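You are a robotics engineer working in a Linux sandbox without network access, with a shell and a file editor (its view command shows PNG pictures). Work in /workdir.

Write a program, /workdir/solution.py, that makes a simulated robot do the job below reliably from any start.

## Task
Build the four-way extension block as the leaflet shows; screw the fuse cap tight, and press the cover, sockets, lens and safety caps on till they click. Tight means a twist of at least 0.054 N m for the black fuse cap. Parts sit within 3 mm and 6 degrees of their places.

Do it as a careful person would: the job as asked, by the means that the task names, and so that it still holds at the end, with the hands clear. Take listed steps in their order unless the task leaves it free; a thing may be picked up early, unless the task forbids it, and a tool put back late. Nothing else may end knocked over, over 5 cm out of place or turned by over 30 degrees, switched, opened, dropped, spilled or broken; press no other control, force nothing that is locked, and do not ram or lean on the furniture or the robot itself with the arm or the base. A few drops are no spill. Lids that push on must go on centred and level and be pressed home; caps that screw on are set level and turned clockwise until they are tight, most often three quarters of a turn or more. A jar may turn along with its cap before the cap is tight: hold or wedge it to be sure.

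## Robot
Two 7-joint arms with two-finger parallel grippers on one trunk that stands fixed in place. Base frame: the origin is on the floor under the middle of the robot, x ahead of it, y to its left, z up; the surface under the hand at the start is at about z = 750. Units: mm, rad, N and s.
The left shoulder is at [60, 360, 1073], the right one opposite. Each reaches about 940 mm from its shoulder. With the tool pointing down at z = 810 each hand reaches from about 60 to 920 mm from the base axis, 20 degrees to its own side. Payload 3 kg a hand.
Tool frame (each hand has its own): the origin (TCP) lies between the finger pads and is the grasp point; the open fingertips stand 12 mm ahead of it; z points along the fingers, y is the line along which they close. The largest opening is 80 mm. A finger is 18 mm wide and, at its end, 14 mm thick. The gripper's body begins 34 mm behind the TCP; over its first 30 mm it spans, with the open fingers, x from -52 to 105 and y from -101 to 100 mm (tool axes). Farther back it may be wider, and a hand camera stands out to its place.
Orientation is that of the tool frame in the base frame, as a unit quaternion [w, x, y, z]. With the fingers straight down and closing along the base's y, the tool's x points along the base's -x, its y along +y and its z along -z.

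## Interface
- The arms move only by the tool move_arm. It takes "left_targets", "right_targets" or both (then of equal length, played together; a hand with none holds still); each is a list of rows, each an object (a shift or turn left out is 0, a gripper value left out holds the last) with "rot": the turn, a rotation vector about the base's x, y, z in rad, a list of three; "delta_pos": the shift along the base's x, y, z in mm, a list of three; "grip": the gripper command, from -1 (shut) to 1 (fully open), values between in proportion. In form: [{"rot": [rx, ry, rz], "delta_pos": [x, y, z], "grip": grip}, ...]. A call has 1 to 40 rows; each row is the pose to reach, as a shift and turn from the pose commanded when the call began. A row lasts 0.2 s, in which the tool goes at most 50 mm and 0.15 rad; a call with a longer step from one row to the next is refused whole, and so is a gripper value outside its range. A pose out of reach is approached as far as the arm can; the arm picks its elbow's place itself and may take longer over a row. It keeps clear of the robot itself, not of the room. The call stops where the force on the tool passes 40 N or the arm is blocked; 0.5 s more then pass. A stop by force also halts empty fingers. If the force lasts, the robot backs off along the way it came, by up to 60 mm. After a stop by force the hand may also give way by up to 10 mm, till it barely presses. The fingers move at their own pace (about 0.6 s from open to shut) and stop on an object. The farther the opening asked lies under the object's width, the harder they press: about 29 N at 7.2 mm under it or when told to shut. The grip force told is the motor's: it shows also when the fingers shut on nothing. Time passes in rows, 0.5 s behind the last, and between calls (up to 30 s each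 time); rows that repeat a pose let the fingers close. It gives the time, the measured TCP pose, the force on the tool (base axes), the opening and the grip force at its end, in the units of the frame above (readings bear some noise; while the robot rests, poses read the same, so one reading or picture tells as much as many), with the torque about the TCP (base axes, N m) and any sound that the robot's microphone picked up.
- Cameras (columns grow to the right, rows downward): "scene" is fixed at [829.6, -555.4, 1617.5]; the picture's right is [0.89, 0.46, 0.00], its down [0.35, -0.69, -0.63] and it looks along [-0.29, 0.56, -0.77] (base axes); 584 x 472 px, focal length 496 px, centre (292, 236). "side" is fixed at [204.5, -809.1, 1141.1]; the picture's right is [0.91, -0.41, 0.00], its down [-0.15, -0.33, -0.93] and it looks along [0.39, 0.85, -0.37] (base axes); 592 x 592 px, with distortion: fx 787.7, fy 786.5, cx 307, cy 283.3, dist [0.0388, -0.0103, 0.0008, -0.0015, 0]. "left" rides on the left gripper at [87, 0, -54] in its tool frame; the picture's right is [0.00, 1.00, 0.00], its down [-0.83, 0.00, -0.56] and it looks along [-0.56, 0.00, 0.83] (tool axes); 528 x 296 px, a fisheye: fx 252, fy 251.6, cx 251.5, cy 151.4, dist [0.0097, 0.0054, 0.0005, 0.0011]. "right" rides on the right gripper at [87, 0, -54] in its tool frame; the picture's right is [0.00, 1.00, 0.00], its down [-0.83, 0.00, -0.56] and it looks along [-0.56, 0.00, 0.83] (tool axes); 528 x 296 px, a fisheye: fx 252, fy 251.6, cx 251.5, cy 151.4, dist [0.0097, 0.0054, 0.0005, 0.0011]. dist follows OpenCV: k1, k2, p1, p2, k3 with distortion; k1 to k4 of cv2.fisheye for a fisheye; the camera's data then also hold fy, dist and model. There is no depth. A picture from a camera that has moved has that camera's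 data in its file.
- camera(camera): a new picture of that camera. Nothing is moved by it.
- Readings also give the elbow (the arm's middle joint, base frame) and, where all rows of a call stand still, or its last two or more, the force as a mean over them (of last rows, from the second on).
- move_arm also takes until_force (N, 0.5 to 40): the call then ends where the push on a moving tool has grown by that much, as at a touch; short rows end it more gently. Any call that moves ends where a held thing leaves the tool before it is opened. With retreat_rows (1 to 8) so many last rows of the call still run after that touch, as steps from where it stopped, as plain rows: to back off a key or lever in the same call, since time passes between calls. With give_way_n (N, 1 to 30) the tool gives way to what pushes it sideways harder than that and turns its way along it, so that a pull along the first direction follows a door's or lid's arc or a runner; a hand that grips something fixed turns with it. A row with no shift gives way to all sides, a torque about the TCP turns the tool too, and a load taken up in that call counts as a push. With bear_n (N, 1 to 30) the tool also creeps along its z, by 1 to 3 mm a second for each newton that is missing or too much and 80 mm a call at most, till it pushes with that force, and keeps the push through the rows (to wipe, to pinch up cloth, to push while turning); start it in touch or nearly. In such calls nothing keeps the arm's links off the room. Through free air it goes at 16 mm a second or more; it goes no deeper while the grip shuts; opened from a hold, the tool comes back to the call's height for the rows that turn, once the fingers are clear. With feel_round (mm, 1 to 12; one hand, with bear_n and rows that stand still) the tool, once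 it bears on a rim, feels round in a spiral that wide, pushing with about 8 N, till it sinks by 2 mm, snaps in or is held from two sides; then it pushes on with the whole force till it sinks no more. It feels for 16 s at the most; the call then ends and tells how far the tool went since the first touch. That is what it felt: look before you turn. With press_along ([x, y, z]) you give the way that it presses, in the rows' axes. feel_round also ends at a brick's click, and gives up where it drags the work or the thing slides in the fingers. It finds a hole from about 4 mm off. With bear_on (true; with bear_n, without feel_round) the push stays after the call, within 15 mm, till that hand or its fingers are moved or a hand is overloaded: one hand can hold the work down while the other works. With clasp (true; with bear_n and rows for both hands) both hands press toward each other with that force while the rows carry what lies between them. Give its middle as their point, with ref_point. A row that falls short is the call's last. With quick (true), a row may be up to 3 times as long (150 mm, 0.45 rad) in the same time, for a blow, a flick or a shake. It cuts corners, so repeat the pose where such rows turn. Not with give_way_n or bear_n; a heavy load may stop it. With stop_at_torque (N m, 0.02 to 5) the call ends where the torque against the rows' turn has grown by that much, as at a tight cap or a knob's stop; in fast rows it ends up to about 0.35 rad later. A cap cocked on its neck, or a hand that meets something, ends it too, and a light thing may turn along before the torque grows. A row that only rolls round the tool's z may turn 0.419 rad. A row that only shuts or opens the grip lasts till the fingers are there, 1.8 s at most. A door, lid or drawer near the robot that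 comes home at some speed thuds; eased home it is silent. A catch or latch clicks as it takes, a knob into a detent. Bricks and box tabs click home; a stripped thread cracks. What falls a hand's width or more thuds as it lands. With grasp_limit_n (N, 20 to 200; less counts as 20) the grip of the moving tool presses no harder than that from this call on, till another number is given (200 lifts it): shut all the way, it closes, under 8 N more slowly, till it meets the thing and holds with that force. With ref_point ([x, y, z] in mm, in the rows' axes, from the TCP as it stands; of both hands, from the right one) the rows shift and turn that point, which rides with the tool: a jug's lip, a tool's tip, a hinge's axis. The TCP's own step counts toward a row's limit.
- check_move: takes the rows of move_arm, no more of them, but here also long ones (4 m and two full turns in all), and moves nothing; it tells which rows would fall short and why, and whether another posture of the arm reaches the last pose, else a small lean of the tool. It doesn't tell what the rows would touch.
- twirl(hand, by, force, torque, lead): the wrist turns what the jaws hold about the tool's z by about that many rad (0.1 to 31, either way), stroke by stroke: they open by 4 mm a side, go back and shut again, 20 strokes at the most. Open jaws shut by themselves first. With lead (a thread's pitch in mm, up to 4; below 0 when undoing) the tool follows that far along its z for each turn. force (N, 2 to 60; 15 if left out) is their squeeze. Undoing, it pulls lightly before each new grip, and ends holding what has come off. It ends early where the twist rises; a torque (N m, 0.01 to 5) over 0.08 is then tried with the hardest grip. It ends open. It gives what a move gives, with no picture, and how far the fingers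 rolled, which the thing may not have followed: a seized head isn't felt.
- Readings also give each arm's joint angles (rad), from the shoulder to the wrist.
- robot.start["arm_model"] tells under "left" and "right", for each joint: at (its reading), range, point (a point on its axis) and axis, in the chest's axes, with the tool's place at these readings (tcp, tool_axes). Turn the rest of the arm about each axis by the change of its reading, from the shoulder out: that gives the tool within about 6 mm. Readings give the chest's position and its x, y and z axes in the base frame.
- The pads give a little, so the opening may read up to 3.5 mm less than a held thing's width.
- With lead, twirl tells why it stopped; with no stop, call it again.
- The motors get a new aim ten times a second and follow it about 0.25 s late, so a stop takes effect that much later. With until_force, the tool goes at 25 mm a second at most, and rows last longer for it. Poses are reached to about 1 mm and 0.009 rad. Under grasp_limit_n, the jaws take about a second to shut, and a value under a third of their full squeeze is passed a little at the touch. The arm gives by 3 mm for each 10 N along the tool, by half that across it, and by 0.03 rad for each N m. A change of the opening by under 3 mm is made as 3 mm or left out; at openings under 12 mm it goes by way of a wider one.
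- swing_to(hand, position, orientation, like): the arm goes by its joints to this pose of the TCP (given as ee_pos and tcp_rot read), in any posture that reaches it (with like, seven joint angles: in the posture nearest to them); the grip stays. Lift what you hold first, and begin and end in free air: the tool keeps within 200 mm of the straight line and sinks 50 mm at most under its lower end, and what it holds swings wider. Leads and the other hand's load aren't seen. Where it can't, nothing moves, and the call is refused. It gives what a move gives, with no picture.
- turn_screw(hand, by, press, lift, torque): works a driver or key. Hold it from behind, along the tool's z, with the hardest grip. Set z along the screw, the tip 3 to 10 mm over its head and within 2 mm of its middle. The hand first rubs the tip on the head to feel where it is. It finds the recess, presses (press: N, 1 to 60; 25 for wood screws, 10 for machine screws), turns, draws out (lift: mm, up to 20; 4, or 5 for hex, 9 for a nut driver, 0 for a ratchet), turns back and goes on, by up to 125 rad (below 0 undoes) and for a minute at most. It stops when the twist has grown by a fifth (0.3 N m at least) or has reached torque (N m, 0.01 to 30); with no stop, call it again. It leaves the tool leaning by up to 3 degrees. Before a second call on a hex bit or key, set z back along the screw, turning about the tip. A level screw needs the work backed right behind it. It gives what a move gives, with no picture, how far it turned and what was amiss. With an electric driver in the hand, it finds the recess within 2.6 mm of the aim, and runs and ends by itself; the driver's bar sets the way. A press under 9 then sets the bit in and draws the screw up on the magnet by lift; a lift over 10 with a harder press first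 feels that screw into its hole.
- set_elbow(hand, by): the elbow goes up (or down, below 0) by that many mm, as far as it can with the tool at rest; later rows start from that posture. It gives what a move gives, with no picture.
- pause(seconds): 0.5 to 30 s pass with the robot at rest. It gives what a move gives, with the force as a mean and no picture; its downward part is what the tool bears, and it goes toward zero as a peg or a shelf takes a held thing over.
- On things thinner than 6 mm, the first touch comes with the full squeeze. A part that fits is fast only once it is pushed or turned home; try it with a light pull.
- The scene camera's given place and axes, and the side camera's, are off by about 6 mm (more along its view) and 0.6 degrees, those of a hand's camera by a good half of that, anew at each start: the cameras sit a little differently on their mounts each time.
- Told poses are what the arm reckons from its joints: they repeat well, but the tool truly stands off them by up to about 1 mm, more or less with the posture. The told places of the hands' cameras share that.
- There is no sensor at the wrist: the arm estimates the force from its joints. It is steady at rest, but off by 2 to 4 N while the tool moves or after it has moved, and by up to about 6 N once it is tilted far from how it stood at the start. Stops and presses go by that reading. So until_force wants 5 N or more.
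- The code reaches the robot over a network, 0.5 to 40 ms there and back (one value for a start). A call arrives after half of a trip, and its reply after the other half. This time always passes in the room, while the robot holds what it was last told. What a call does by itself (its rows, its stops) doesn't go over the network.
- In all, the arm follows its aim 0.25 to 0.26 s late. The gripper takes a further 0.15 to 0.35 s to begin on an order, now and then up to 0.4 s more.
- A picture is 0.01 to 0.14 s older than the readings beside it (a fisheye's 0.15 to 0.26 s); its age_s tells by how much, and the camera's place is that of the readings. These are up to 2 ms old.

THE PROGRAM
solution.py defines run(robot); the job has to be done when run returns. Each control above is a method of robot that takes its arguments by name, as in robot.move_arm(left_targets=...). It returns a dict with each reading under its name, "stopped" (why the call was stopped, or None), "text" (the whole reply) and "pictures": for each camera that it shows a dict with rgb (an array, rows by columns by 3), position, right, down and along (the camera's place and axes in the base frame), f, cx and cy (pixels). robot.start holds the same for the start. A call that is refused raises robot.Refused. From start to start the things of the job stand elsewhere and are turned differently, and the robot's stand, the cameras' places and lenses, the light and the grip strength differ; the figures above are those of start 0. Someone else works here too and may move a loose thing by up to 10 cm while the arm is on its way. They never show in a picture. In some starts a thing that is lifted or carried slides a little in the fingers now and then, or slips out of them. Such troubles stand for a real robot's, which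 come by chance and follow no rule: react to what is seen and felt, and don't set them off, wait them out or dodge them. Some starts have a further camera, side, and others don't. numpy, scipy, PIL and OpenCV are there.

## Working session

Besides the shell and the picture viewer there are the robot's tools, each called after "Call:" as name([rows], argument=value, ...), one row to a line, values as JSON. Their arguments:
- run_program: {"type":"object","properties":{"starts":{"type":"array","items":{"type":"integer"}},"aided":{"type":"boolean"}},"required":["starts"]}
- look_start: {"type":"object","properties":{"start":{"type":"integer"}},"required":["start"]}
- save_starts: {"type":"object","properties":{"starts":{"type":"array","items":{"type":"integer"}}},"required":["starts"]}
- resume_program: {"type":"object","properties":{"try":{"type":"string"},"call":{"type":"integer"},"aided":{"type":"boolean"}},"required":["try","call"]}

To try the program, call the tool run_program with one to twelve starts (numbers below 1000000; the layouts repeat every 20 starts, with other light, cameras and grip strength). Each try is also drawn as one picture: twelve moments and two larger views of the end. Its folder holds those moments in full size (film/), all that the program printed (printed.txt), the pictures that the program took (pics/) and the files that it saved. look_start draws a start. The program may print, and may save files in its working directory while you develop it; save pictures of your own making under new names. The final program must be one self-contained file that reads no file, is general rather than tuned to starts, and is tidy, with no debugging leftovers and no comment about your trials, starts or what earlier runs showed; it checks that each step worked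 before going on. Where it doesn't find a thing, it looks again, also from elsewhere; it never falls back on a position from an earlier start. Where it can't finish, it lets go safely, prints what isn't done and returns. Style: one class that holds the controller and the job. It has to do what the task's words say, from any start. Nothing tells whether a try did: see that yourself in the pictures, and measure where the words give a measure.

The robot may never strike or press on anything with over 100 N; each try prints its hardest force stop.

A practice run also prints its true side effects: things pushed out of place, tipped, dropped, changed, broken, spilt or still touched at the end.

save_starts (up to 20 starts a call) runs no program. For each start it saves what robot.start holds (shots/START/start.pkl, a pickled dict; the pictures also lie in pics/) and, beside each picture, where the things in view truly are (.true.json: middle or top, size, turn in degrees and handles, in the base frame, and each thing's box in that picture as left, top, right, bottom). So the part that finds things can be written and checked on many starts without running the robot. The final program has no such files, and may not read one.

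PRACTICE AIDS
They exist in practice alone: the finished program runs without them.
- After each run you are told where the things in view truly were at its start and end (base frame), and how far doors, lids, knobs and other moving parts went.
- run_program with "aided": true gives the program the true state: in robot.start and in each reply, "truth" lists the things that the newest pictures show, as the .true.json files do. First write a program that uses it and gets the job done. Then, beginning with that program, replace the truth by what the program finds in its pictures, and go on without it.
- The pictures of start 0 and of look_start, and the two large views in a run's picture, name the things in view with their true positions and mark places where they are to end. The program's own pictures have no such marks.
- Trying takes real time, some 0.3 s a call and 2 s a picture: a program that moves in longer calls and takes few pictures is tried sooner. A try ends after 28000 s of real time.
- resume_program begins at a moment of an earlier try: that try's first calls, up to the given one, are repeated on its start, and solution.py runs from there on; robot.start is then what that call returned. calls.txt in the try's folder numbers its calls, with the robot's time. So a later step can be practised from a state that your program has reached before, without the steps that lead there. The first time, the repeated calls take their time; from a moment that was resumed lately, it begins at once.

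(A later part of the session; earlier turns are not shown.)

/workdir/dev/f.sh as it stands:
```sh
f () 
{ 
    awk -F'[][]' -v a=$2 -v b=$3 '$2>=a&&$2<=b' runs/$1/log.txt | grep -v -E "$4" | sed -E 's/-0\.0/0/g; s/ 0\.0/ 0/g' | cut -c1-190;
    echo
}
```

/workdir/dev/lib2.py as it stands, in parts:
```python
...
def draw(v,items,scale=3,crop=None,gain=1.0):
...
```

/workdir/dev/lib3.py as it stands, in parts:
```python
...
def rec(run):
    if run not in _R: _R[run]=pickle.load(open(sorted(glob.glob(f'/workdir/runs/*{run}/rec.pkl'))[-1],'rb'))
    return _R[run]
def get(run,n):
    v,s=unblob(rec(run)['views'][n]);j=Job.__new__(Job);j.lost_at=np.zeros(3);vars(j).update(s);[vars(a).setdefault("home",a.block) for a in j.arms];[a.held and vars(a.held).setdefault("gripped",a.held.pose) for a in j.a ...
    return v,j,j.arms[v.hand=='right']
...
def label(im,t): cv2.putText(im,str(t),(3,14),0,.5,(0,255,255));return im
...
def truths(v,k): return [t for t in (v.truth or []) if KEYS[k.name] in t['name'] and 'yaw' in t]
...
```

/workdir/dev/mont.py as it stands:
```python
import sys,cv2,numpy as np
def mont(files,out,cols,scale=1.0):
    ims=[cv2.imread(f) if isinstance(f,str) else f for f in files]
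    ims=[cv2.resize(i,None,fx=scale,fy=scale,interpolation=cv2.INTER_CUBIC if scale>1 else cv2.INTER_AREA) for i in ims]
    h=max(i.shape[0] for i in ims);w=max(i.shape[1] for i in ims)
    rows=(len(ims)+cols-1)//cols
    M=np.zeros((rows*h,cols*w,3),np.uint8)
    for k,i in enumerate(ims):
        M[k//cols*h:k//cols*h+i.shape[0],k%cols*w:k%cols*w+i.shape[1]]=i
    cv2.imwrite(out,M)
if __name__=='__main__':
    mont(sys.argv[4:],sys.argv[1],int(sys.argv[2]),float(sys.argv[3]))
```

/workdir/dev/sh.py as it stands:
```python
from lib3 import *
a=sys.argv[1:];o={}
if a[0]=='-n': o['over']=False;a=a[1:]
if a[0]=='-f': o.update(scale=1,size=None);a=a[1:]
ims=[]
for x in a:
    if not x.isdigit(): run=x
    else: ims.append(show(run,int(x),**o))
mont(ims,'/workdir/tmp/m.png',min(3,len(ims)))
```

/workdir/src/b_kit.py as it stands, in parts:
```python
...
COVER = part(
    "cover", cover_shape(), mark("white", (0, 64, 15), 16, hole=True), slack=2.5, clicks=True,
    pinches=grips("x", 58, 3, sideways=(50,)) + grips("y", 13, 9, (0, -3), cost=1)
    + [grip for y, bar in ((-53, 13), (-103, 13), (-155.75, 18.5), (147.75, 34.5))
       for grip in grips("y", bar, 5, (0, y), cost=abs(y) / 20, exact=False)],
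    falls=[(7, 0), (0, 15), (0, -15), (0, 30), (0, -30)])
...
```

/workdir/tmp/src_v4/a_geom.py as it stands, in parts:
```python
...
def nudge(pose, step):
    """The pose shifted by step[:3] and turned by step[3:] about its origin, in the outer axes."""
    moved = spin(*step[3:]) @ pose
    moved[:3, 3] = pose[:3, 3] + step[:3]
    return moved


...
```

Call:
run_program(starts=[103,105,107,108,113,114,116,117,118,119], aided=true)

```text
start 103: the program ran to its end; ended at 883 s after 557 calls; force stops 0; side effects: none; picture: runs/024_start103/film.png
truly, at the start (base frame, mm): black mains inlet middle [853.0, 429.0, 773.0], turned 9.0 degrees; brown contact rail middle [675.0, 305.0, 778.0], turned -90.0 degrees; green contact rail middle [725.0, 305.0, 778.0], turned -90.0 degrees; blue contact rail middle [775.0, 305.0, 778.0], turned -90.0 degrees; red push switch middle [782.0, 431.0, 779.0], turned -20.0 degrees; cartridge fuse middle [845.0, 220.0, 778.0], turned -90.0 degrees; white extension block cover middle [840.0, 0.0, 769.0], turned -90.0 degrees; black fuse cap middle [850.0, -220.0, 770.0], turned -90.0 degrees; orange pilot lens middle [850.0, -275.0, 777.0], turned -90.0 degrees; grey socket insert middle [583.0, -298.0, 757.0], turned -117.0 degrees; grey socket insert middle [685.0, -305.0, 769.0], turned -90.0 degrees; grey socket insert middle [767.0, -230.0, 769.0], turned -90.0 degrees; grey socket insert middle [767.0, -305.0, 769.0], turned -90.0 degrees; yellow safety cap middle [588.0, -176.0, 762.0], turned 18.0 degrees; yellow safety cap middle [767.0, -380.0, 776.0], turned -90.0 degrees; white extension block base middle [730.0, 0.0, 778.0], turned -90.0 degrees
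truly, at the end (base frame, mm): black mains inlet middle [730.0, 153.0, 776.0], turned -90.0 degrees; brown contact rail middle [716.0, -52.0, 775.0], turned -90.0 degrees; green contact rail middle [730.0, -52.0, 775.0], turned -90.0 degrees; blue contact rail middle [746.0, -53.0, 775.0], turned -90.0 degrees; red push switch middle [730.0, 121.0, 782.0], turned -90.0 degrees; cartridge fuse middle [730.0, 64.0, 792.0], turned -106.0 degrees; white extension block cover middle [730.0, 0.0, 786.0], turned -90.0 degrees; black fuse cap middle [730.0, 64.0, 804.0], turned -90.0 degrees; orange pilot lens middle [730.0, 92.0, 796.0], turned -30.0 degrees; grey socket insert middle [731.0, -128.0, 794.0], turned -90.0 degrees; grey socket insert middle [730.0, -28.0, 794.0], turned -90.0 degrees; grey socket insert middle [731.0, -78.0, 794.0], turned -90.0 degrees; grey socket insert middle [730.0, 22.0, 794.0], turned -90.0 degrees; yellow safety cap middle [731.0, -78.0, 803.0], turned -90.0 degrees; yellow safety cap middle [731.0, -128.0, 803.0], turned -90.0 degrees
truly, parts that move: top left built-in cupboard drawer slides from 0 (shut) to 353 (open) mm: 0 at the start, 0 to 0 on the way, 0 at the end
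The extension block is built.

start 105: the program ran to its end; ended at 884 s after 541 calls; force stops 0; side effects: none; picture: runs/024_start105/film.png
truly, at the start (base frame, mm): black mains inlet middle [588.0, 420.0, 773.0], turned 128.0 degrees; brown contact rail middle [525.0, 305.0, 778.0], turned -90.0 degrees; green contact rail middle [458.0, 56.0, 760.0], turned 95.0 degrees; blue contact rail middle [625.0, 305.0, 778.0], turned -90.0 degrees; red push switch middle [695.0, 275.0, 779.0], turned -90.0 degrees; cartridge fuse middle [695.0, 220.0, 778.0], turned -90.0 degrees; white extension block cover middle [690.0, 0.0, 769.0], turned -90.0 degrees; black fuse cap middle [700.0, -220.0, 770.0], turned -90.0 degrees; orange pilot lens middle [700.0, -275.0, 777.0], turned -90.0 degrees; grey socket insert middle [535.0, -230.0, 769.0], turned -90.0 degrees; grey socket insert middle [446.0, -285.0, 759.0], turned -81.0 degrees; grey socket insert middle [617.0, -230.0, 769.0], turned -90.0 degrees; grey socket insert middle [617.0, -305.0, 769.0], turned -90.0 degrees; yellow safety cap middle [443.0, -338.0, 762.0], turned -95.0 degrees; yellow safety cap middle [617.0, -380.0, 776.0], turned -90.0 degrees; white extension block base middle [580.0, 0.0, 778.0], turned -90.0 degrees
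truly, at the end (base frame, mm): black mains inlet middle [581.0, 153.0, 776.0], turned -90.0 degrees; brown contact rail middle [566.0, -52.0, 775.0], turned -90.0 degrees; green contact rail middle [581.0, -52.0, 775.0], turned 90.0 degrees; blue contact rail middle [596.0, -53.0, 775.0], turned -90.0 degrees; red push switch middle [581.0, 120.0, 782.0], turned -90.0 degrees; cartridge fuse middle [581.0, 64.0, 792.0], turned -102.0 degrees; white extension block cover middle [581.0, 0.0, 786.0], turned -90.0 degrees; black fuse cap middle [581.0, 64.0, 804.0], turned -60.0 degrees; orange pilot lens middle [581.0, 92.0, 796.0], turned -44.0 degrees; grey socket insert middle [581.0, -128.0, 794.0], turned -90.0 degrees; grey socket insert middle [581.0, 22.0, 794.0], turned -90.0 degrees; grey socket insert middle [581.0, -78.0, 794.0], turned -90.0 degrees; grey socket insert middle [581.0, -28.0, 794.0], turned -90.0 degrees; yellow safety cap middle [581.0, -78.0, 803.0], turned -90.0 degrees; yellow safety cap middle [581.0, -128.0, 803.0], turned -90.0 degrees
The extension block is built.

start 107: the program ran to its end; ended at 821 s after 528 calls; force stops 0; side effects: none; picture: runs/024_start107/film.png
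truly, at the start (base frame, mm): black mains inlet middle [810.0, 376.0, 773.0], turned -125.0 degrees; brown contact rail middle [625.0, 255.0, 778.0], turned -90.0 degrees; green contact rail middle [675.0, 255.0, 778.0], turned -90.0 degrees; blue contact rail middle [725.0, 255.0, 778.0], turned -90.0 degrees; red push switch middle [795.0, 225.0, 779.0], turned -90.0 degrees; cartridge fuse middle [795.0, 170.0, 778.0], turned -90.0 degrees; white extension block cover middle [790.0, -50.0, 769.0], turned -90.0 degrees; black fuse cap middle [800.0, -270.0, 770.0], turned -90.0 degrees; orange pilot lens middle [800.0, -325.0, 777.0], turned -90.0 degrees; grey socket insert middle [534.0, -294.0, 757.0], turned -85.0 degrees; grey socket insert middle [635.0, -355.0, 769.0], turned -90.0 degrees; grey socket insert middle [717.0, -280.0, 769.0], turned -90.0 degrees; grey socket insert middle [717.0, -355.0, 769.0], turned -90.0 degrees; yellow safety cap middle [538.0, -218.0, 762.0], turned 114.0 degrees; yellow safety cap middle [717.0, -430.0, 776.0], turned -90.0 degrees; white extension block base middle [680.0, -50.0, 778.0], turned -90.0 degrees
truly, at the end (base frame, mm): black mains inlet middle [681.0, 103.0, 776.0], turned -90.0 degrees; brown contact rail middle [665.0, -102.0, 775.0], turned -90.0 degrees; green contact rail middle [681.0, -103.0, 775.0], turned -90.0 degrees; blue contact rail middle [696.0, -103.0, 775.0], turned -90.0 degrees; red push switch middle [681.0, 71.0, 782.0], turned -90.0 degrees; cartridge fuse middle [680.0, 14.0, 792.0], turned -106.0 degrees; white extension block cover middle [680.0, -50.0, 786.0], turned -90.0 degrees; black fuse cap middle [680.0, 14.0, 804.0], turned -60.0 degrees; orange pilot lens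 middle [680.0, 42.0, 796.0], turned -30.0 degrees; grey socket insert middle [680.0, -178.0, 794.0], turned -90.0 degrees; grey socket insert middle [680.0, -78.0, 794.0], turned -90.0 degrees; grey socket insert middle [680.0, -128.0, 794.0], turned -90.0 degrees; grey socket insert middle [680.0, -28.0, 794.0], turned -90.0 degrees; yellow safety cap middle [680.0, -128.0, 803.0], turned 90.0 degrees; yellow safety cap middle [680.0, -178.0, 803.0], turned -90.0 degrees
truly, parts that move: top left built-in cupboard drawer slides from 0 (shut) to 353 (open) mm: 0 at the start, 0 to 0 on the way, 0 at the end
The extension block is built.

start 108: the program ran to its end; ended at 1676 s after 804 calls; force stops 0; side effects: none; picture: runs/024_start108/film.png
truly, at the start (base frame, mm): black mains inlet middle [836.0, 585.0, 773.0], turned -138.0 degrees; brown contact rail middle [675.0, 455.0, 778.0], turned -90.0 degrees; green contact rail middle [725.0, 455.0, 778.0], turned -90.0 degrees; blue contact rail middle [775.0, 455.0, 778.0], turned -90.0 degrees; red push switch middle [845.0, 425.0, 779.0], turned -90.0 degrees; cartridge fuse middle [845.0, 370.0, 778.0], turned -90.0 degrees; white extension block cover middle [840.0, 150.0, 769.0], turned -90.0 degrees; black fuse cap middle [850.0, -70.0, 770.0], turned -90.0 degrees; orange pilot lens middle [850.0, -125.0, 777.0], turned -90.0 degrees; grey socket insert middle [596.0, -8.0, 759.0], turned -101.0 degrees; grey socket insert middle [685.0, -155.0, 769.0], turned -90.0 degrees; grey socket insert middle [767.0, -80.0, 769.0], turned -90.0 degrees; grey socket insert middle [767.0, -155.0, 769.0], turned -90.0 degrees; yellow safety cap middle [584.0, -230.0, 762.0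], turned -153.0 degrees; yellow safety cap middle [767.0, -230.0, 776.0], turned -90.0 degrees; white extension block base middle [730.0, 150.0, 778.0], turned -90.0 degrees
truly, at the end (base frame, mm): black mains inlet middle [732.0, 302.0, 776.0], turned -92.0 degrees; brown contact rail middle [718.0, 95.0, 775.0], turned -90.0 degrees; green contact rail middle [733.0, 96.0, 775.0], turned -90.0 degrees; blue contact rail middle [748.0, 96.0, 775.0], turned -90.0 degrees; red push switch middle [732.0, 269.0, 782.0], turned 90.0 degrees; cartridge fuse middle [847.0, 369.0, 778.0], turned -90.0 degrees; white extension block cover middle [733.0, 149.0, 787.0], turned -90.0 degrees; black fuse cap middle [853.0, -71.0, 770.0], turned -90.0 degrees; orange pilot lens middle [853.0, -126.0, 777.0], turned -90.0 degrees; grey socket insert middle [595.0, -8.0, 757.0], turned -102.0 degrees; grey socket insert middle [688.0, -156.0, 769.0], turned -90.0 degrees; grey socket insert middle [770.0, -81.0, 769.0], turned -90.0 degrees; grey socket insert middle [770.0, -156.0, 769.0], turned -90.0 degrees; yellow safety cap middle [584.0, -230.0, 762.0], turned -153.0 degrees; yellow safety cap middle [770.0, -231.0, 776.0], turned -90.0 degrees
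truly, parts that move: top left built-in cupboard drawer slides from 0 (shut) to 353 (open) mm: 0 at the start, 0 to 0 on the way, 0 at the end
Stopped: the cover could not be fitted. Not fitted: cover, fuse, fuse cap, lens, socket, socket, socket, socket, safety cap, safety cap.

start 113: the program ran to its end; ended at 821 s after 516 calls; force stops 0; side effects: none; picture: runs/024_start113/film.png
truly, at the start (base frame, mm): black mains inlet middle [817.0, 463.0, 773.0], turned 7.0 degrees; brown contact rail middle [625.0, 355.0, 778.0], turned -90.0 degrees; green contact rail middle [675.0, 355.0, 778.0], turned -90.0 degrees; blue contact rail middle [725.0, 355.0, 778.0], turned -90.0 degrees; red push switch middle [774.0, 478.0, 779.0], turned -163.0 degrees; cartridge fuse middle [795.0, 270.0, 778.0], turned -90.0 degrees; white extension block cover middle [790.0, 50.0, 769.0], turned -90.0 degrees; black fuse cap middle [800.0, -170.0, 770.0], turned -90.0 degrees; orange pilot lens middle [800.0, -225.0, 777.0], turned -90.0 degrees; grey socket insert middle [540.0, -164.0, 757.0], turned 15.0 degrees; grey socket insert middle [635.0, -255.0, 769.0], turned -90.0 degrees; grey socket insert middle [717.0, -180.0, 769.0], turned -90.0 degrees; grey socket insert middle [717.0, -255.0, 769.0], turned -90.0 degrees; yellow safety cap middle [538.0, -226.0, 762.0], turned -179.0 degrees; yellow safety cap middle [717.0, -330.0, 776.0], turned -90.0 degrees; white extension block base middle [680.0, 50.0, 778.0], turned -90.0 degrees
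truly, at the end (base frame, mm): black mains inlet middle [680.0, 203.0, 776.0], turned -90.0 degrees; brown contact rail middle [666.0, -2.0, 775.0], turned -90.0 degrees; green contact rail middle [681.0, -2.0, 775.0], turned -90.0 degrees; blue contact rail middle [696.0, -2.0, 775.0], turned -90.0 degrees; red push switch middle [681.0, 171.0, 782.0], turned 90.0 degrees; cartridge fuse middle [681.0, 114.0, 792.0], turned -105.0 degrees; white extension block cover middle [681.0, 51.0, 786.0], turned -90.0 degrees; black fuse cap middle [681.0, 115.0, 804.0], turned -75.0 degrees; orange pilot lens middle [681.0, 143.0, 796.0], turned -43.0 degrees; grey socket insert middle [681.0, -77.0, 794.0], turned 90.0 degrees; grey socket insert middle [681.0, 23.0, 794.0], turned -90.0 degrees; grey socket insert middle [681.0, -27.0, 794.0], turned -90.0 degrees; grey socket insert middle [681.0, 73.0, 794.0], turned -90.0 degrees; yellow safety cap middle [681.0, -27.0, 803.0], turned 90.0 degrees; yellow safety cap middle [681.0, -77.0, 803.0], turned -90.0 degrees
truly, parts that move: top left built-in cupboard drawer slides from 0 (shut) to 353 (open) mm: 0 at the start, 0 to 0 on the way, 0 at the end
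The extension block is built.

start 114: the program ran to its end; ended at 924 s after 583 calls; force stops 0; side effects: none; picture: runs/024_start114/film.png
truly, at the start (base frame, mm): black mains inlet middle [724.0, 583.0, 773.0], turned -76.0 degrees; brown contact rail middle [625.0, 455.0, 778.0], turned -90.0 degrees; green contact rail middle [675.0, 455.0, 778.0], turned -90.0 degrees; blue contact rail middle [725.0, 455.0, 778.0], turned -90.0 degrees; red push switch middle [795.0, 425.0, 779.0], turned -90.0 degrees; cartridge fuse middle [795.0, 370.0, 778.0], turned -90.0 degrees; white extension block cover middle [790.0, 150.0, 769.0], turned -90.0 degrees; black fuse cap middle [800.0, -70.0, 770.0], turned -90.0 degrees; orange pilot lens middle [800.0, -125.0, 777.0], turned -90.0 degrees; grey socket insert middle [539.0, -87.0, 757.0], turned -99.0 degrees; grey socket insert middle [528.0, -196.0, 757.0], turned -31.0 degrees; grey socket insert middle [717.0, -80.0, 769.0], turned -90.0 degrees; grey socket insert middle [717.0, -155.0, 769.0], turned -90.0 degrees; yellow safety cap middle [635.0, -230.0, 776.0], turned -90.0 degrees; yellow safety cap middle [717.0, -230.0, 776.0], turned -90.0 degrees; white extension block base middle [680.0, 150.0, 778.0], turned -90.0 degrees
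truly, at the end (base frame, mm): black mains inlet middle [680.0, 303.0, 776.0], turned -90.0 degrees; brown contact rail middle [666.0, 97.0, 775.0], turned -90.0 degrees; green contact rail middle [681.0, 98.0, 775.0], turned -90.0 degrees; blue contact rail middle [695.0, 97.0, 775.0], turned -90.0 degrees; red push switch middle [680.0, 270.0, 782.0], turned 90.0 degrees; cartridge fuse middle [680.0, 215.0, 792.0], turned -105.0 degrees; white extension block cover middle [681.0, 150.0, 786.0], turned -90.0 degrees; black fuse cap middle [680.0, 214.0, 804.0], turned -60.0 degrees; orange pilot lens middle [680.0, 242.0, 796.0], turned -135.0 degrees; grey socket insert middle [681.0, 122.0, 794.0], turned -90.0 degrees; grey socket insert middle [681.0, 22.0, 794.0], turned -90.0 degrees; grey socket insert middle [681.0, 172.0, 794.0], turned -90.0 degrees; grey socket insert middle [681.0, 72.0, 794.0], turned -90.0 degrees; yellow safety cap middle [681.0, 72.0, 803.0], turned -90.0 degrees; yellow safety cap middle [681.0, 22.0, 803.0], turned -90.0 degrees
truly, parts that move: top left built-in cupboard drawer slides from 0 (shut) to 353 (open) mm: 0 at the start, 0 to 0 on the way, 0 at the end
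The extension block is built.

start 116: the program ran to its end; ended at 1085 s after 660 calls; force stops 0; side effects: none; picture: runs/024_start116/film.png
truly, at the start (base frame, mm): black mains inlet middle [745.0, 490.0, 773.0], turned -90.0 degrees; brown contact rail middle [575.0, 455.0, 778.0], turned -90.0 degrees; green contact rail middle [625.0, 455.0, 778.0], turned -90.0 degrees; blue contact rail middle [675.0, 455.0, 778.0], turned -90.0 degrees; red push switch middle [745.0, 425.0, 779.0], turned -90.0 degrees; cartridge fuse middle [745.0, 370.0, 778.0], turned -90.0 degrees; white extension block cover middle [740.0, 150.0, 769.0], turned -90.0 degrees; black fuse cap middle [750.0, -70.0, 770.0], turned -90.0 degrees; orange pilot lens middle [750.0, -125.0, 777.0], turned -90.0 degrees; grey socket insert middle [494.0, -213.0, 759.0], turned 34.0 degrees; grey socket insert middle [585.0, -155.0, 769.0], turned -90.0 degrees; grey socket insert middle [667.0, -80.0, 769.0], turned -90.0 degrees; grey socket insert middle [667.0, -155.0, 769.0], turned -90.0 degrees; yellow safety cap middle [488.0, -90.0, 762.0], turned -53.0 degrees; yellow safety cap middle [667.0, -230.0, 776.0], turned -90.0 degrees; white extension block base middle [630.0, 150.0, 778.0], turned -90.0 degrees
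truly, at the end (base frame, mm): black mains inlet middle [630.0, 303.0, 776.0], turned -90.0 degrees; brown contact rail middle [616.0, 97.0, 775.0], turned -90.0 degrees; green contact rail middle [631.0, 97.0, 775.0], turned -90.0 degrees; blue contact rail middle [646.0, 97.0, 775.0], turned -90.0 degrees; red push switch middle [630.0, 270.0, 782.0], turned 90.0 degrees; cartridge fuse middle [631.0, 215.0, 792.0], turned -105.0 degrees; white extension block cover middle [630.0, 150.0, 786.0], turned -90.0 degrees; black fuse cap middle [631.0, 214.0, 804.0], turned -76.0 degrees; orange pilot lens middle [631.0, 242.0, 796.0], turned 43.0 degrees; grey socket insert middle [630.0, 172.0, 794.0], turned 90.0 degrees; grey socket insert middle [630.0, 22.0, 794.0], turned -90.0 degrees; grey socket insert middle [630.0, 122.0, 794.0], turned -90.0 degrees; grey socket insert middle [630.0, 72.0, 794.0], turned -90.0 degrees; yellow safety cap middle [630.0, 72.0, 803.0], turned -90.0 degrees; yellow safety cap middle [630.0, 22.0, 803.0], turned -90.0 degrees; white extension block base middle [630.0, 150.0, 778.0], turned -90.0 degrees
truly, parts that move: top left built-in cupboard drawer slides from 0 (shut) to 353 (open) mm: 0 at the start, 0 to 0 on the way, 0 at the end
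The extension block is built.

start 117: the program ran to its end; ended at 830 s after 535 calls; force stops 0; side effects: none; picture: runs/024_start117/film.png
truly, at the start (base frame, mm): black mains inlet middle [724.0, 426.0, 773.0], turned -14.0 degrees; brown contact rail middle [525.0, 305.0, 778.0], turned -90.0 degrees; green contact rail middle [575.0, 305.0, 778.0], turned -90.0 degrees; blue contact rail middle [625.0, 305.0, 778.0], turned -90.0 degrees; red push switch middle [695.0, 275.0, 779.0], turned -90.0 degrees; cartridge fuse middle [695.0, 220.0, 778.0], turned -90.0 degrees; white extension block cover middle [690.0, 0.0, 769.0], turned -90.0 degrees; black fuse cap middle [700.0, -220.0, 770.0], turned -90.0 degrees; orange pilot lens middle [700.0, -275.0, 777.0], turned -90.0 degrees; grey socket insert middle [535.0, -230.0, 769.0], turned -90.0 degrees; grey socket insert middle [438.0, -226.0, 757.0], turned -57.0 degrees; grey socket insert middle [617.0, -230.0, 769.0], turned -90.0 degrees; grey socket insert middle [617.0, -305.0, 769.0], turned -90.0 degrees; yellow safety cap middle [453.0, -425.0, 762.0], turned 49.0 degrees; yellow safety cap middle [617.0, -380.0, 776.0], turned -90.0 degrees; white extension block base middle [580.0, 0.0, 778.0], turned -90.0 degrees
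truly, at the end (base frame, mm): black mains inlet middle [580.0, 153.0, 776.0], turned -90.0 degrees; brown contact rail middle [566.0, -52.0, 775.0], turned -90.0 degrees; green contact rail middle [581.0, -52.0, 775.0], turned -90.0 degrees; blue contact rail middle [596.0, -52.0, 775.0], turned -90.0 degrees; red push switch middle [581.0, 121.0, 782.0], turned -90.0 degrees; cartridge fuse middle [581.0, 65.0, 792.0], turned -105.0 degrees; white extension block cover middle [581.0, 0.0, 786.0], turned -90.0 degrees; black fuse cap middle [581.0, 64.0, 804.0], turned -60.0 degrees; orange pilot lens middle [581.0, 92.0, 796.0], turned -45.0 degrees; grey socket insert middle [581.0, -28.0, 794.0], turned -90.0 degrees; grey socket insert middle [581.0, -128.0, 794.0], turned -90.0 degrees; grey socket insert middle [581.0, -78.0, 794.0], turned -90.0 degrees; grey socket insert middle [581.0, 22.0, 794.0], turned -90.0 degrees; yellow safety cap middle [581.0, -78.0, 803.0], turned 90.0 degrees; yellow safety cap middle [581.0, -128.0, 803.0], turned -90.0 degrees
The extension block is built.

start 118: the program ran to its end; ended at 1015 s after 593 calls; force stops 0; side effects: none; picture: runs/024_start118/film.png
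truly, at the start (base frame, mm): black mains inlet middle [692.0, 527.0, 773.0], turned -148.0 degrees; brown contact rail middle [525.0, 405.0, 778.0], turned -90.0 degrees; green contact rail middle [575.0, 405.0, 778.0], turned -90.0 degrees; blue contact rail middle [625.0, 405.0, 778.0], turned -90.0 degrees; red push switch middle [695.0, 375.0, 779.0], turned -90.0 degrees; cartridge fuse middle [695.0, 320.0, 778.0], turned -90.0 degrees; white extension block cover middle [690.0, 100.0, 769.0], turned -90.0 degrees; black fuse cap middle [700.0, -120.0, 770.0], turned -90.0 degrees; orange pilot lens middle [700.0, -175.0, 777.0], turned -90.0 degrees; grey socket insert middle [535.0, -130.0, 769.0], turned -90.0 degrees; grey socket insert middle [426.0, -44.0, 757.0], turned 95.0 degrees; grey socket insert middle [617.0, -130.0, 769.0], turned -90.0 degrees; grey socket insert middle [617.0, -205.0, 769.0], turned -90.0 degrees; yellow safety cap middle [427.0, -115.0, 762.0], turned 112.0 degrees; yellow safety cap middle [617.0, -280.0, 776.0], turned -90.0 degrees; white extension block base middle [580.0, 100.0, 778.0], turned -90.0 degrees
truly, at the end (base frame, mm): black mains inlet middle [580.0, 253.0, 776.0], turned -90.0 degrees; brown contact rail middle [566.0, 47.0, 775.0], turned -90.0 degrees; green contact rail middle [581.0, 48.0, 775.0], turned -90.0 degrees; blue contact rail middle [596.0, 47.0, 775.0], turned -90.0 degrees; red push switch middle [580.0, 220.0, 782.0], turned 90.0 degrees; cartridge fuse middle [580.0, 165.0, 792.0], turned -105.0 degrees; white extension block cover middle [581.0, 100.0, 786.0], turned -90.0 degrees; black fuse cap middle [581.0, 164.0, 804.0], turned -60.0 degrees; orange pilot lens middle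 [581.0, 192.0, 796.0], turned -45.0 degrees; grey socket insert middle [581.0, 72.0, 794.0], turned -90.0 degrees; grey socket insert middle [581.0, -28.0, 794.0], turned 90.0 degrees; grey socket insert middle [581.0, 122.0, 794.0], turned -90.0 degrees; grey socket insert middle [581.0, 22.0, 794.0], turned -90.0 degrees; yellow safety cap middle [581.0, 22.0, 803.0], turned 90.0 degrees; yellow safety cap middle [581.0, -28.0, 803.0], turned -90.0 degrees; white extension block base middle [581.0, 100.0, 778.0], turned -90.0 degrees
The extension block is built.

start 119: the program ran to its end; ended at 811 s after 527 calls; force stops 0; side effects: none; picture: runs/024_start119/film.png
truly, at the start (base frame, mm): black mains inlet middle [656.0, 532.0, 773.0], turned 176.0 degrees; brown contact rail middle [525.0, 405.0, 778.0], turned -90.0 degrees; green contact rail middle [575.0, 405.0, 778.0], turned -90.0 degrees; blue contact rail middle [625.0, 405.0, 778.0], turned -90.0 degrees; red push switch middle [695.0, 375.0, 779.0], turned -90.0 degrees; cartridge fuse middle [695.0, 320.0, 778.0], turned -90.0 degrees; white extension block cover middle [690.0, 100.0, 769.0], turned -90.0 degrees; black fuse cap middle [700.0, -120.0, 770.0], turned -90.0 degrees; orange pilot lens middle [700.0, -175.0, 777.0], turned -90.0 degrees; grey socket insert middle [436.0, -133.0, 757.0], turned -28.0 degrees; grey socket insert middle [535.0, -205.0, 769.0], turned -90.0 degrees; grey socket insert middle [617.0, -130.0, 769.0], turned -90.0 degrees; grey socket insert middle [617.0, -205.0, 769.0], turned -90.0 degrees; yellow safety cap middle [455.0, -233.0, 762.0], turned 143.0 degrees; yellow safety cap middle [617.0, -280.0, 776.0], turned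 -90.0 degrees; white extension block base middle [580.0, 100.0, 778.0], turned -90.0 degrees
truly, at the end (base frame, mm): black mains inlet middle [581.0, 254.0, 776.0], turned -90.0 degrees; brown contact rail middle [565.0, 48.0, 775.0], turned -90.0 degrees; green contact rail middle [580.0, 47.0, 775.0], turned -90.0 degrees; blue contact rail middle [595.0, 47.0, 775.0], turned -90.0 degrees; red push switch middle [581.0, 220.0, 782.0], turned 90.0 degrees; cartridge fuse middle [580.0, 164.0, 792.0], turned -105.0 degrees; white extension block cover middle [580.0, 100.0, 786.0], turned -90.0 degrees; black fuse cap middle [580.0, 164.0, 804.0], turned -60.0 degrees; orange pilot lens middle [580.0, 192.0, 796.0], turned -44.0 degrees; grey socket insert middle [580.0, -28.0, 794.0], turned 89.0 degrees; grey socket insert middle [580.0, 72.0, 794.0], turned -90.0 degrees; grey socket insert middle [580.0, 122.0, 794.0], turned -90.0 degrees; grey socket insert middle [580.0, 22.0, 794.0], turned -90.0 degrees; yellow safety cap middle [580.0, 22.0, 803.0], turned 90.0 degrees; yellow safety cap middle [580.0, -28.0, 803.0], turned -90.0 degrees; white extension block base middle [580.0, 100.0, 778.0], turned -90.0 degrees
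The extension block is built.
```

```bash
cd /workdir && python3 dev/ev.py 024; source dev/f.sh; grep -n "===== cover" runs/024_start108/log.txt
```

```text
103 E379 brownrail2:rubx6@166 | greenrail3:rub@200 | cover5:ERRblock@253(-0.2 2.0 2.4) | fusecap7:relay@306,yaw@[-90.0] | socket12:rub@493
105 E372 greenrail3:rubx3@197 | fusecap7:yaw@[-60.0] | socket9:rubx2@376 | socket12:lean@446,relay@446
107 E370 inlet0:rub@111 | cover5:rubx5@251 | fusecap7:slid@314(-0.5 -0.0 1.2|-0.0 -0.0 0.0),yaw@[-60.0] | socket9:rub@381 | socket10:rub@410 | socket11:rub@439
108 E427 inlet0:ERRblock@125(-0.6 -2.4 0.5) | switch1:ERRpinch@131(0.6 -2.3 0.3) | greenrail3:ERRheld@202(-0.6 -2.3 -0.5) | bluerail4:ERRheld@229(-0.1 -2.3 -0.3) | cover5:LOST@248,MOUNTx3@250,examx7@275,stockx8@275,TAKEx5@279,leanx3@317,ERRpinchx3@317(1.7 -6.6 -9.6),ERRheldx4@325(1.0 -1.9 -9.8),rubx40@333,ERRblockx4@357(-6.2 -2.9 3.3),insp@357,prodx3@407,EXAMx6@445,PINCH@735
113 E382 fusecap7:yaw@[-75.0] | socket9:rubx6@365 | socket11:rubx2@426
114 E436 bluerail4:rubx4@233 | fusecap7:relay@305,yaw@[-60.0] | socket9:rub@415 | socket11:rub@482 | socket12:rub@517
116 E388 brownrail2:slid@160(-0.0 0.0 2.3|-0.1 -0.0 0.2) | greenrail3:slid@187(0.1 0.1 2.7|-0.0 -0.0 0.1) | cover5:rub@247 | fusecap7:relay@290,yaw@[-76.0] | socket9:rubx3@396 | socket11:rubx2@465 | socket12:lean@479,LOST@485,MOUNT@487,exam@509,rescue@517,relay@557
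117 E371 brownrail2:rubx3@166 | greenrail3:slid@194(-0.4 0.0 2.6|0.0 -0.0 -0.0) | cover5:rubx3@255 | fusecap7:yaw@[-60.0] | socket9:rub@384 | socket11:rubx2@442 | safetycap13:ERRheld@495(-1.4 -0.4 2.7),slid@499(0.2 -0.1 3.2|0.0 0.0 -0.0)
118 E400 bluerail4:slid@214(0.0 -0.0 2.9|0.1 0.0 -0.1) | cover5:TAKE@232,exam@257,stock@257 | fusecap7:yaw@[-60.0] | socket9:LOST@388,MOUNT@390,exam@415 | socket12:rubx4@526
119 E403 inlet0:rub@109 | brownrail2:rubx5@168 | fusecap7:yaw@[-60.0] | socket9:rubx2@376
217:[236] ===== cover 5 cpu 104
```

```bash
cd /workdir && source dev/f.sh; grep -E "calib" runs/024_start108/log.txt | grep -v "~"; f 024_start108 236 450 "~|spot [sfl]|set_op|release|insert/rub" | cut -c1-175| head -70; cd dev; python3 sh.py 024_start108 250 325 357 361 | tail -1
```

```text
[42] calib left True q0.73 (-1.1 -2.9 2.4|-0.3 -0.3 -0.0) (729.8 147.7 762.2|-0.0 0.0 -0.2) T-err(-0.2 -2.3 0.5) yaw -0 Ttilt 0
[66] calib right True q0.71 (0.9 -2.8 1.6|0.1 0.2 -0.1) (729.8 149.7 762.3|-0.0 -0.0 0.2) T-err(-0.2 -0.3 0.6) yaw 0 Ttilt 0
[236]  block 0.72>0.71 (730.3 147.5 761.9|0 0 -0.2) T-err(-0.7 -1.5 0.2) yaw -0 Ttilt 0
[236]  inspect 0.66>0.68 (0.5 0 -0.1|0 0 -0.1) misfit 0.6 T-err(-1.2 -0.3 -0.1) yaw -0 Ttilt 0
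[236] ===== cover 5 cpu 104
[239]  confirm True 0.70 0.70 (839.2 148.3 762.2|0.0 0 -0.2)
[242]  settle 0.74>0.75 (839.5 147.9 761.7|0 0 -0.2)
[242]  pinch left final cost 2.3 w13 s0.72 (839.5 144.9 783.8|0 -7.0 -0.2) -> (729.8 145.7 800.3|0 -7.0 0) T-err(-0.5 -2.1 0.2) yaw -0 Ttilt 0
[245]    pinch/lower l t374 (839.7 145.1 783.5) F (0.7 1.8 0.6) op 21.8 E250  
[248]    bring/travel l t377 (729.8 145.3 839.0) F (0.2 1.6 0.3) op 0 E226 stopped in row 4 (left hand): the held thing left the tool; the commanded pose is now the measured o
[250]  MOUNT FAILED
[275]  EXAMINE True cover tilt 7 (754.1 143.1 781.9) T-err(-0.9 -3.9 -4.1) yaw 0 Ttilt 4
[275] spot cover 0.76 (755.0 142.7 774.4|-1.8 -6.9 -12.8)
[279]  confirm True 0.33 0.41 (767.1 139.6 762.2|0.0 0 -12.1)
[279]  TAKE FAILED 04
[285]  confirm False 06 06 (767.1 139.6 762.2|0.0 0 -12.1)
[285]  TAKE FAILED 06
[310]  EXAMINE True cover tilt 9 (754.4 144.3 781.1) T-err(-0.6 -2.7 -4.9) yaw 0 Ttilt 4
[310] spot cover 0.33 (755.5 143.9 773.7|-2.0 -8.7 -12.8)
[314]  confirm True 0.31 0.38 (758.2 142.1 769.7|-1.6 -14.9 -12.0)
[317]  settle 0.29<<0.37 (758.4 139.8 769.2|-2.5 -13.8 -12.8)
[317]  pinch left final cost 2.1 w13 s0.35 (752.5 138.5 791.5|-0.9 0.2 -12.9) -> (729.8 145.7 801.2|0.0 14.0 0) T-err(1.7 -6.6 -9.6) yaw 0 Ttilt 4
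[320]    pinch/lower l t592 (752.5 138.6 791.0) F (0.7 0.5 1.0) op 21.9 E225  
[325]  held 0.26>0.26 0.26>0.26 0.26>0.27 (-0.7 0 0|-0.2 0 0.1) T-err(1.0 -1.9 -9.8) yaw -0 Ttilt 18
[325]  block 0.72>0.73 (730.2 147.3 762.1|0.0 0 -0.2) T-err(0.2 -1.7 0.5) yaw -0 Ttilt 0
[329]  held 0.38>0.38 0.38>0.38 0.38>0.39 (-0.7 0.1 0|-0.2 0 0.1) T-err(1.4 -1.4 -9.7) yaw -0 Ttilt 18
[329]  block 0.63>0.64 (730.2 147.5 762.3|0.0 0 -0.2) T-err(0.2 -1.5 0.6) yaw -0 Ttilt 0
[329]  seat (729.6 144.4 801.0)
[330]    mount/insert l t603 (728.9 144.8 812.7) F (0.5 0.7 -0.9) op 12.4 E230  
[331]    insert/lower l t606 (729.5 144.9 802.1) F (0.5 0.1 1.8) op 12.4 E229 touch 
[332]    press/lower l t610 (727.9 144.8 795.5) F (-2.9 2.7 2.1) op 12.3 E230 touch 
[357]  block 0.24<<0.49 (727.3 146.4 765.0|1.1 -1.7 -0.8) T-err(-6.2 -2.9 3.3) yaw -1 Ttilt 0
[357]  inspect 0.45<<0.80 (2.2 -0.1 0|0.1 1.2 -1.3) misfit 6.3 T-err(0.8 0.7 -3.3) yaw 2 Ttilt 1
[357]  MOUNT FAILED
[360]  confirm True 0.80 0.80 (728.8 145.8 781.0|1.2 -0.5 -2.2)
[363]  settle 0.17<<0.78 (729.2 145.5 780.6|1.2 -0.7 -2.2)
[363]  pinch left final cost 0.7 w58 s0.85 (729.2 145.0 795.6|1.1 -0.7 -92.2) -> (729.8 148.7 793.2|0 0 -90.0) T-err(0.3 -2.8 -0.9) yaw -0 Ttilt 1
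[366]    pinch/lower l t651 (729.1 145.2 795.1) F (0.3 1.3 -0.9) op 67.0 E257  
[371]  held 0.42>0.44 0.42>0.44 0.42>0.45 (-0.4 0 -0.3|0 0 0) T-err(-0.2 -2.4 -0.6) yaw -1 Ttilt 2
[371]  block 00>0.00 (727.3 146.4 765.0|1.1 -1.7 -0.8) T-err(-6.2 -2.9 3.3) yaw -1 Ttilt 0
[375]  held 0.45>0.48 0.45>0.48 0.45>0.49 (-0.3 0 -0.3|0 0 0) T-err(0.1 -2.3 -0.1) yaw -1 Ttilt 2
[375]  block 00>0.00 (727.3 146.4 765.0|1.1 -1.7 -0.8) T-err(-6.2 -2.9 3.3) yaw -1 Ttilt 0
[375]  seat (726.4 146.3 795.2)
[376]    mount/insert l t660 (726.5 147.0 807.1) F (1.3 0.4 -1.7) op 57.8 E260  
[377]    insert/lower l t662 (726.9 146.4 795.5) F (0.6 1.3 -0.7) op 57.8 E254 touch 
[378]    press/lower l t666 (727.7 146.2 795.1) F (1.0 1.0 0.9) op 57.8 E254 touch 
[403]  block 0.51<<0.84 (725.0 145.7 765.2|1.2 -1.5 -1.4) T-err(-7.4 -3.6 3.5) yaw -1 Ttilt 0
[403]  inspect 0.84>0.84 (0 0 0|0.0 0 0) misfit 0 T-err(4.8 0.7 -3.3) yaw 1 Ttilt 2
[407]    prod/lower l t702 (723.3 92.1 807.5) F (-1.3 2.2 1.2) op 0 E201 touch 
[408]    press/lower l t706 (726.2 92.1 807.0) F (-6.6 4.2 30.0) op 0 E203  
[412]    prod/lower l t712 (726.7 223.4 809.7) F (1.6 2.0 2.1) op 0 E246 touch 
[413]    press/lower l t717 (728.5 223.4 809.3) F (-2.6 2.3 3.6) op 0 E247 touch 
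[417]    prod/lower l t724 (721.3 -8.4 808.5) F (-0.8 2.2 1.6) op 0 E189 touch 
[418]    press/lower l t728 (721.2 -8.0 804.9) F (-10.6 8.6 29.6) op 0 E189  
[419]  MOUNT FAILED
[422]  confirm False 0.20 0.20 (724.6 145.4 781.2|1.2 -1.5 -1.4)
[422]  TAKE FAILED 04
[445]  EXAMINE False cover tilt 7 (730.9 50.2 789.8) T-err(-2.1 -98.8 2.8) yaw 3 Ttilt 0
Traceback (most recent call last):
  File "/workdir/dev/sh.py", line 8, in <module>
    else: ims.append(show(run,int(x),**o))
                     ~~~~^^^^^^^^^^^^^^^^
  File "/workdir/dev/lib3.py", line 18, in show
    v,j,arm=get(run,n);it=j.things(arm.block);c=carry(v.tool,(0,0,45))
            ~~~^^^^^^^
  File "/workdir/dev/lib3.py", line 10, in get
    v,s=unblob(rec(run)['views'][n]);j=Job.__new__(Job);j.lost_at=np.zeros(3);vars(j).update(s);[vars(a).setdefault("home",a.block) for a in j.arms];[a.held and vars(a.held).setdefault("gripped",a.held.pose) for a in j.arms];TRUTH['now']=v.truth or [];CALLS[0]=n
               ~~~~~~~~~~~~~~~~~^^^
KeyError: 361
```

View /workdir/runs/024_start108/film.png

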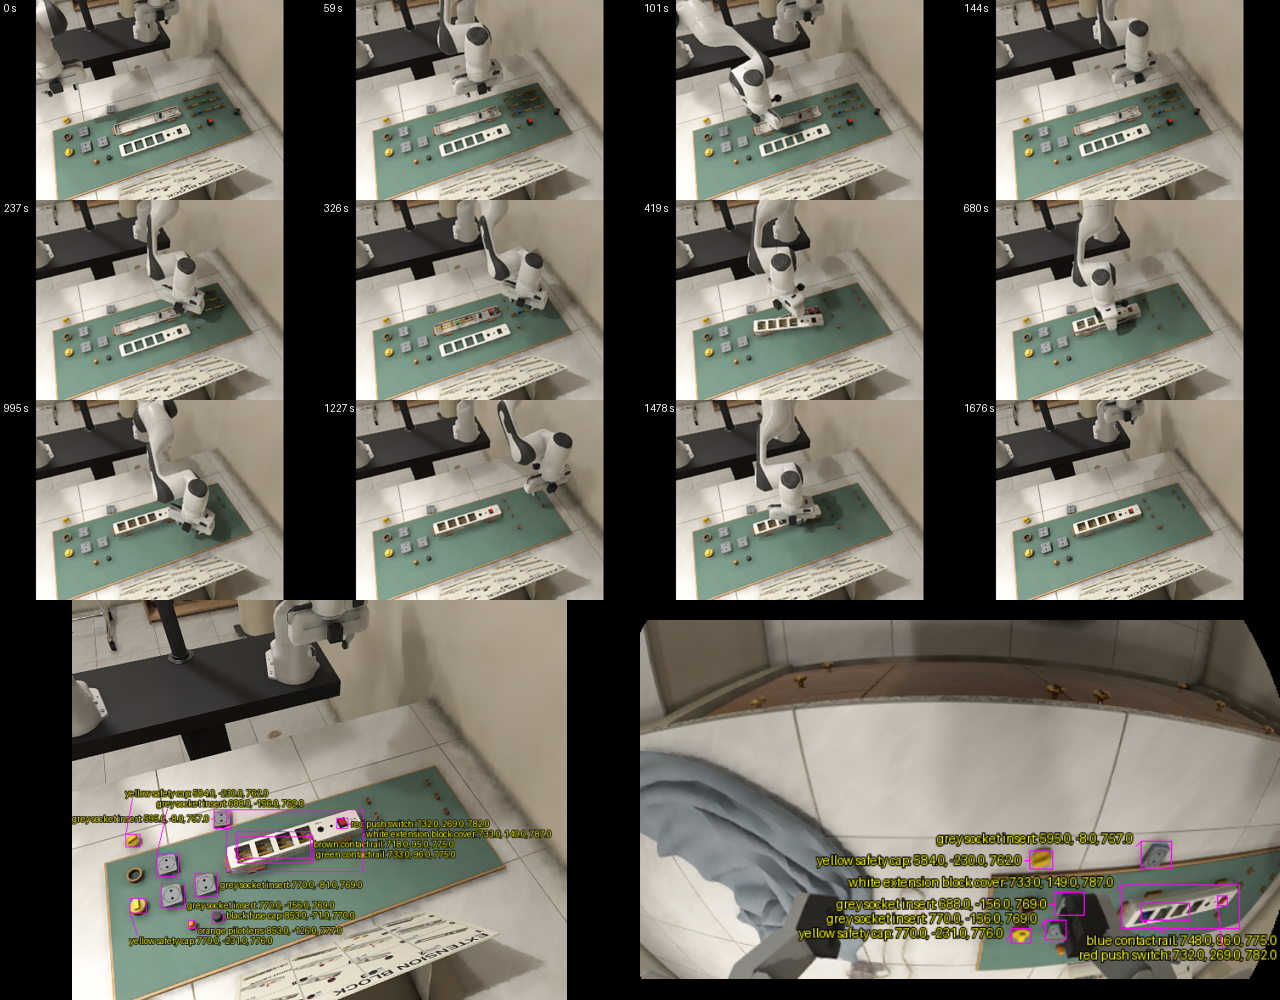

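```bash
cd /workdir && for f in runs/0{06,10,13,16,17,24}_*/log.txt; do awk -v f=$f '/=====/{s=$3" "$4} / pinch (left|right)/{p=$0} /left the tool/&&!/EMUL/{match(p,/\([^|]*/);a=substr(p,RSTART,RLENGTH);match($0,/\([^)]*/);print substr(f,6,12),s,a,"->",substr($0,RSTART,RLENGTH)}' $f; done; ls runs/0{06,10,13,16,17,24}_*/log.txt | wc -l; cd dev; cat sh.py; python3 - <<'EOF'
from lib3 import *
ims=[]
for n in (250,266,270,275,279,314):
    ns=sorted(rec('024_start108')['views']);n=min(ns,key=lambda k:abs(k-n))
    v,j,arm=get('024_start108',n)
    P=nudge(np.eye(4),np.r_[755.0,142.7,774.4,np.radians([-1.8,-6.9,-12.8])])
    ims.append(label(draw(v,[(COVER.body,P)],1.2,gain=float(v.gain[1])*1.0),n));print(n,[(t['centre'],t['yaw'],t['tilt'],t['foot_top_z']) for t in truths(v,COVER)])
cv2.imwrite('../tmp/m.png',np.vstack([np.hstack(ims[i:i+2]) for i in (0,2,4)]))
EOF
```

```text
013_start62/ brown rail (526.1 355.5 793.6 -> (525.7 355.6 822.6
013_start62/ lens 8 (699.1 -275.0 788.0 -> (685.7 -234.6 844.6
013_start73/ socket 9 (539.7 -164.2 770.1 -> (617.9 -117.5 844.3
013_start73/ socket 12 (717.0 -254.7 781.8 -> (716.9 -254.7 806.0
013_start73/ socket 12 (717.0 -254.7 781.8 -> (716.8 -254.6 815.0
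016_start79/ socket 11 (617.3 -204.6 782.2 -> (587.4 -23.4 843.5
016_start82/ brown rail (525.5 355.6 793.4 -> (525.1 354.9 818.5
017_start79/ blue rail (625.0 354.8 793.1 -> (625.0 354.3 818.3
017_start79/ socket 9 (436.0 -133.0 770.0 -> (484.1 -98.0 843.9
024_start108 cover 5 (839.5 144.9 783.8 -> (729.8 145.3 839.0
024_start116 socket 12 (492.5 -212.2 772.6 -> (518.9 -139.3 845.8
024_start118 socket 9 (425.7 -44.3 769.4 -> (490.0 -37.7 844.2
50
from lib3 import *
a=sys.argv[1:];o={}
if a[0]=='-n': o['over']=False;a=a[1:]
if a[0]=='-f': o.update(scale=1,size=None);a=a[1:]
ims=[]
for x in a:
    if not x.isdigit(): run=x
    else: ims.append(show(run,int(x),**o))
mont(ims,'/workdir/tmp/m.png',min(3,len(ims)))
250 [([755.0, 147.0, 786.0], -103.0, 4, [774.0, 798.0])]
266 [([755.0, 147.0, 786.0], -103.0, 4, [774.0, 798.0])]
270 [([755.0, 147.0, 786.0], -103.0, 4, [774.0, 798.0])]
275 [([755.0, 147.0, 786.0], -103.0, 4, [774.0, 798.0])]
279 [([755.0, 147.0, 786.0], -103.0, 4, [774.0, 798.0])]
314 [([755.0, 147.0, 786.0], -103.0, 4, [774.0, 798.0])]awk: fatal: cannot open file `runs/006_*/log.txt' for reading: No such file or directory
ls: cannot access 'runs/006_*/log.txt': No such file or directory
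```

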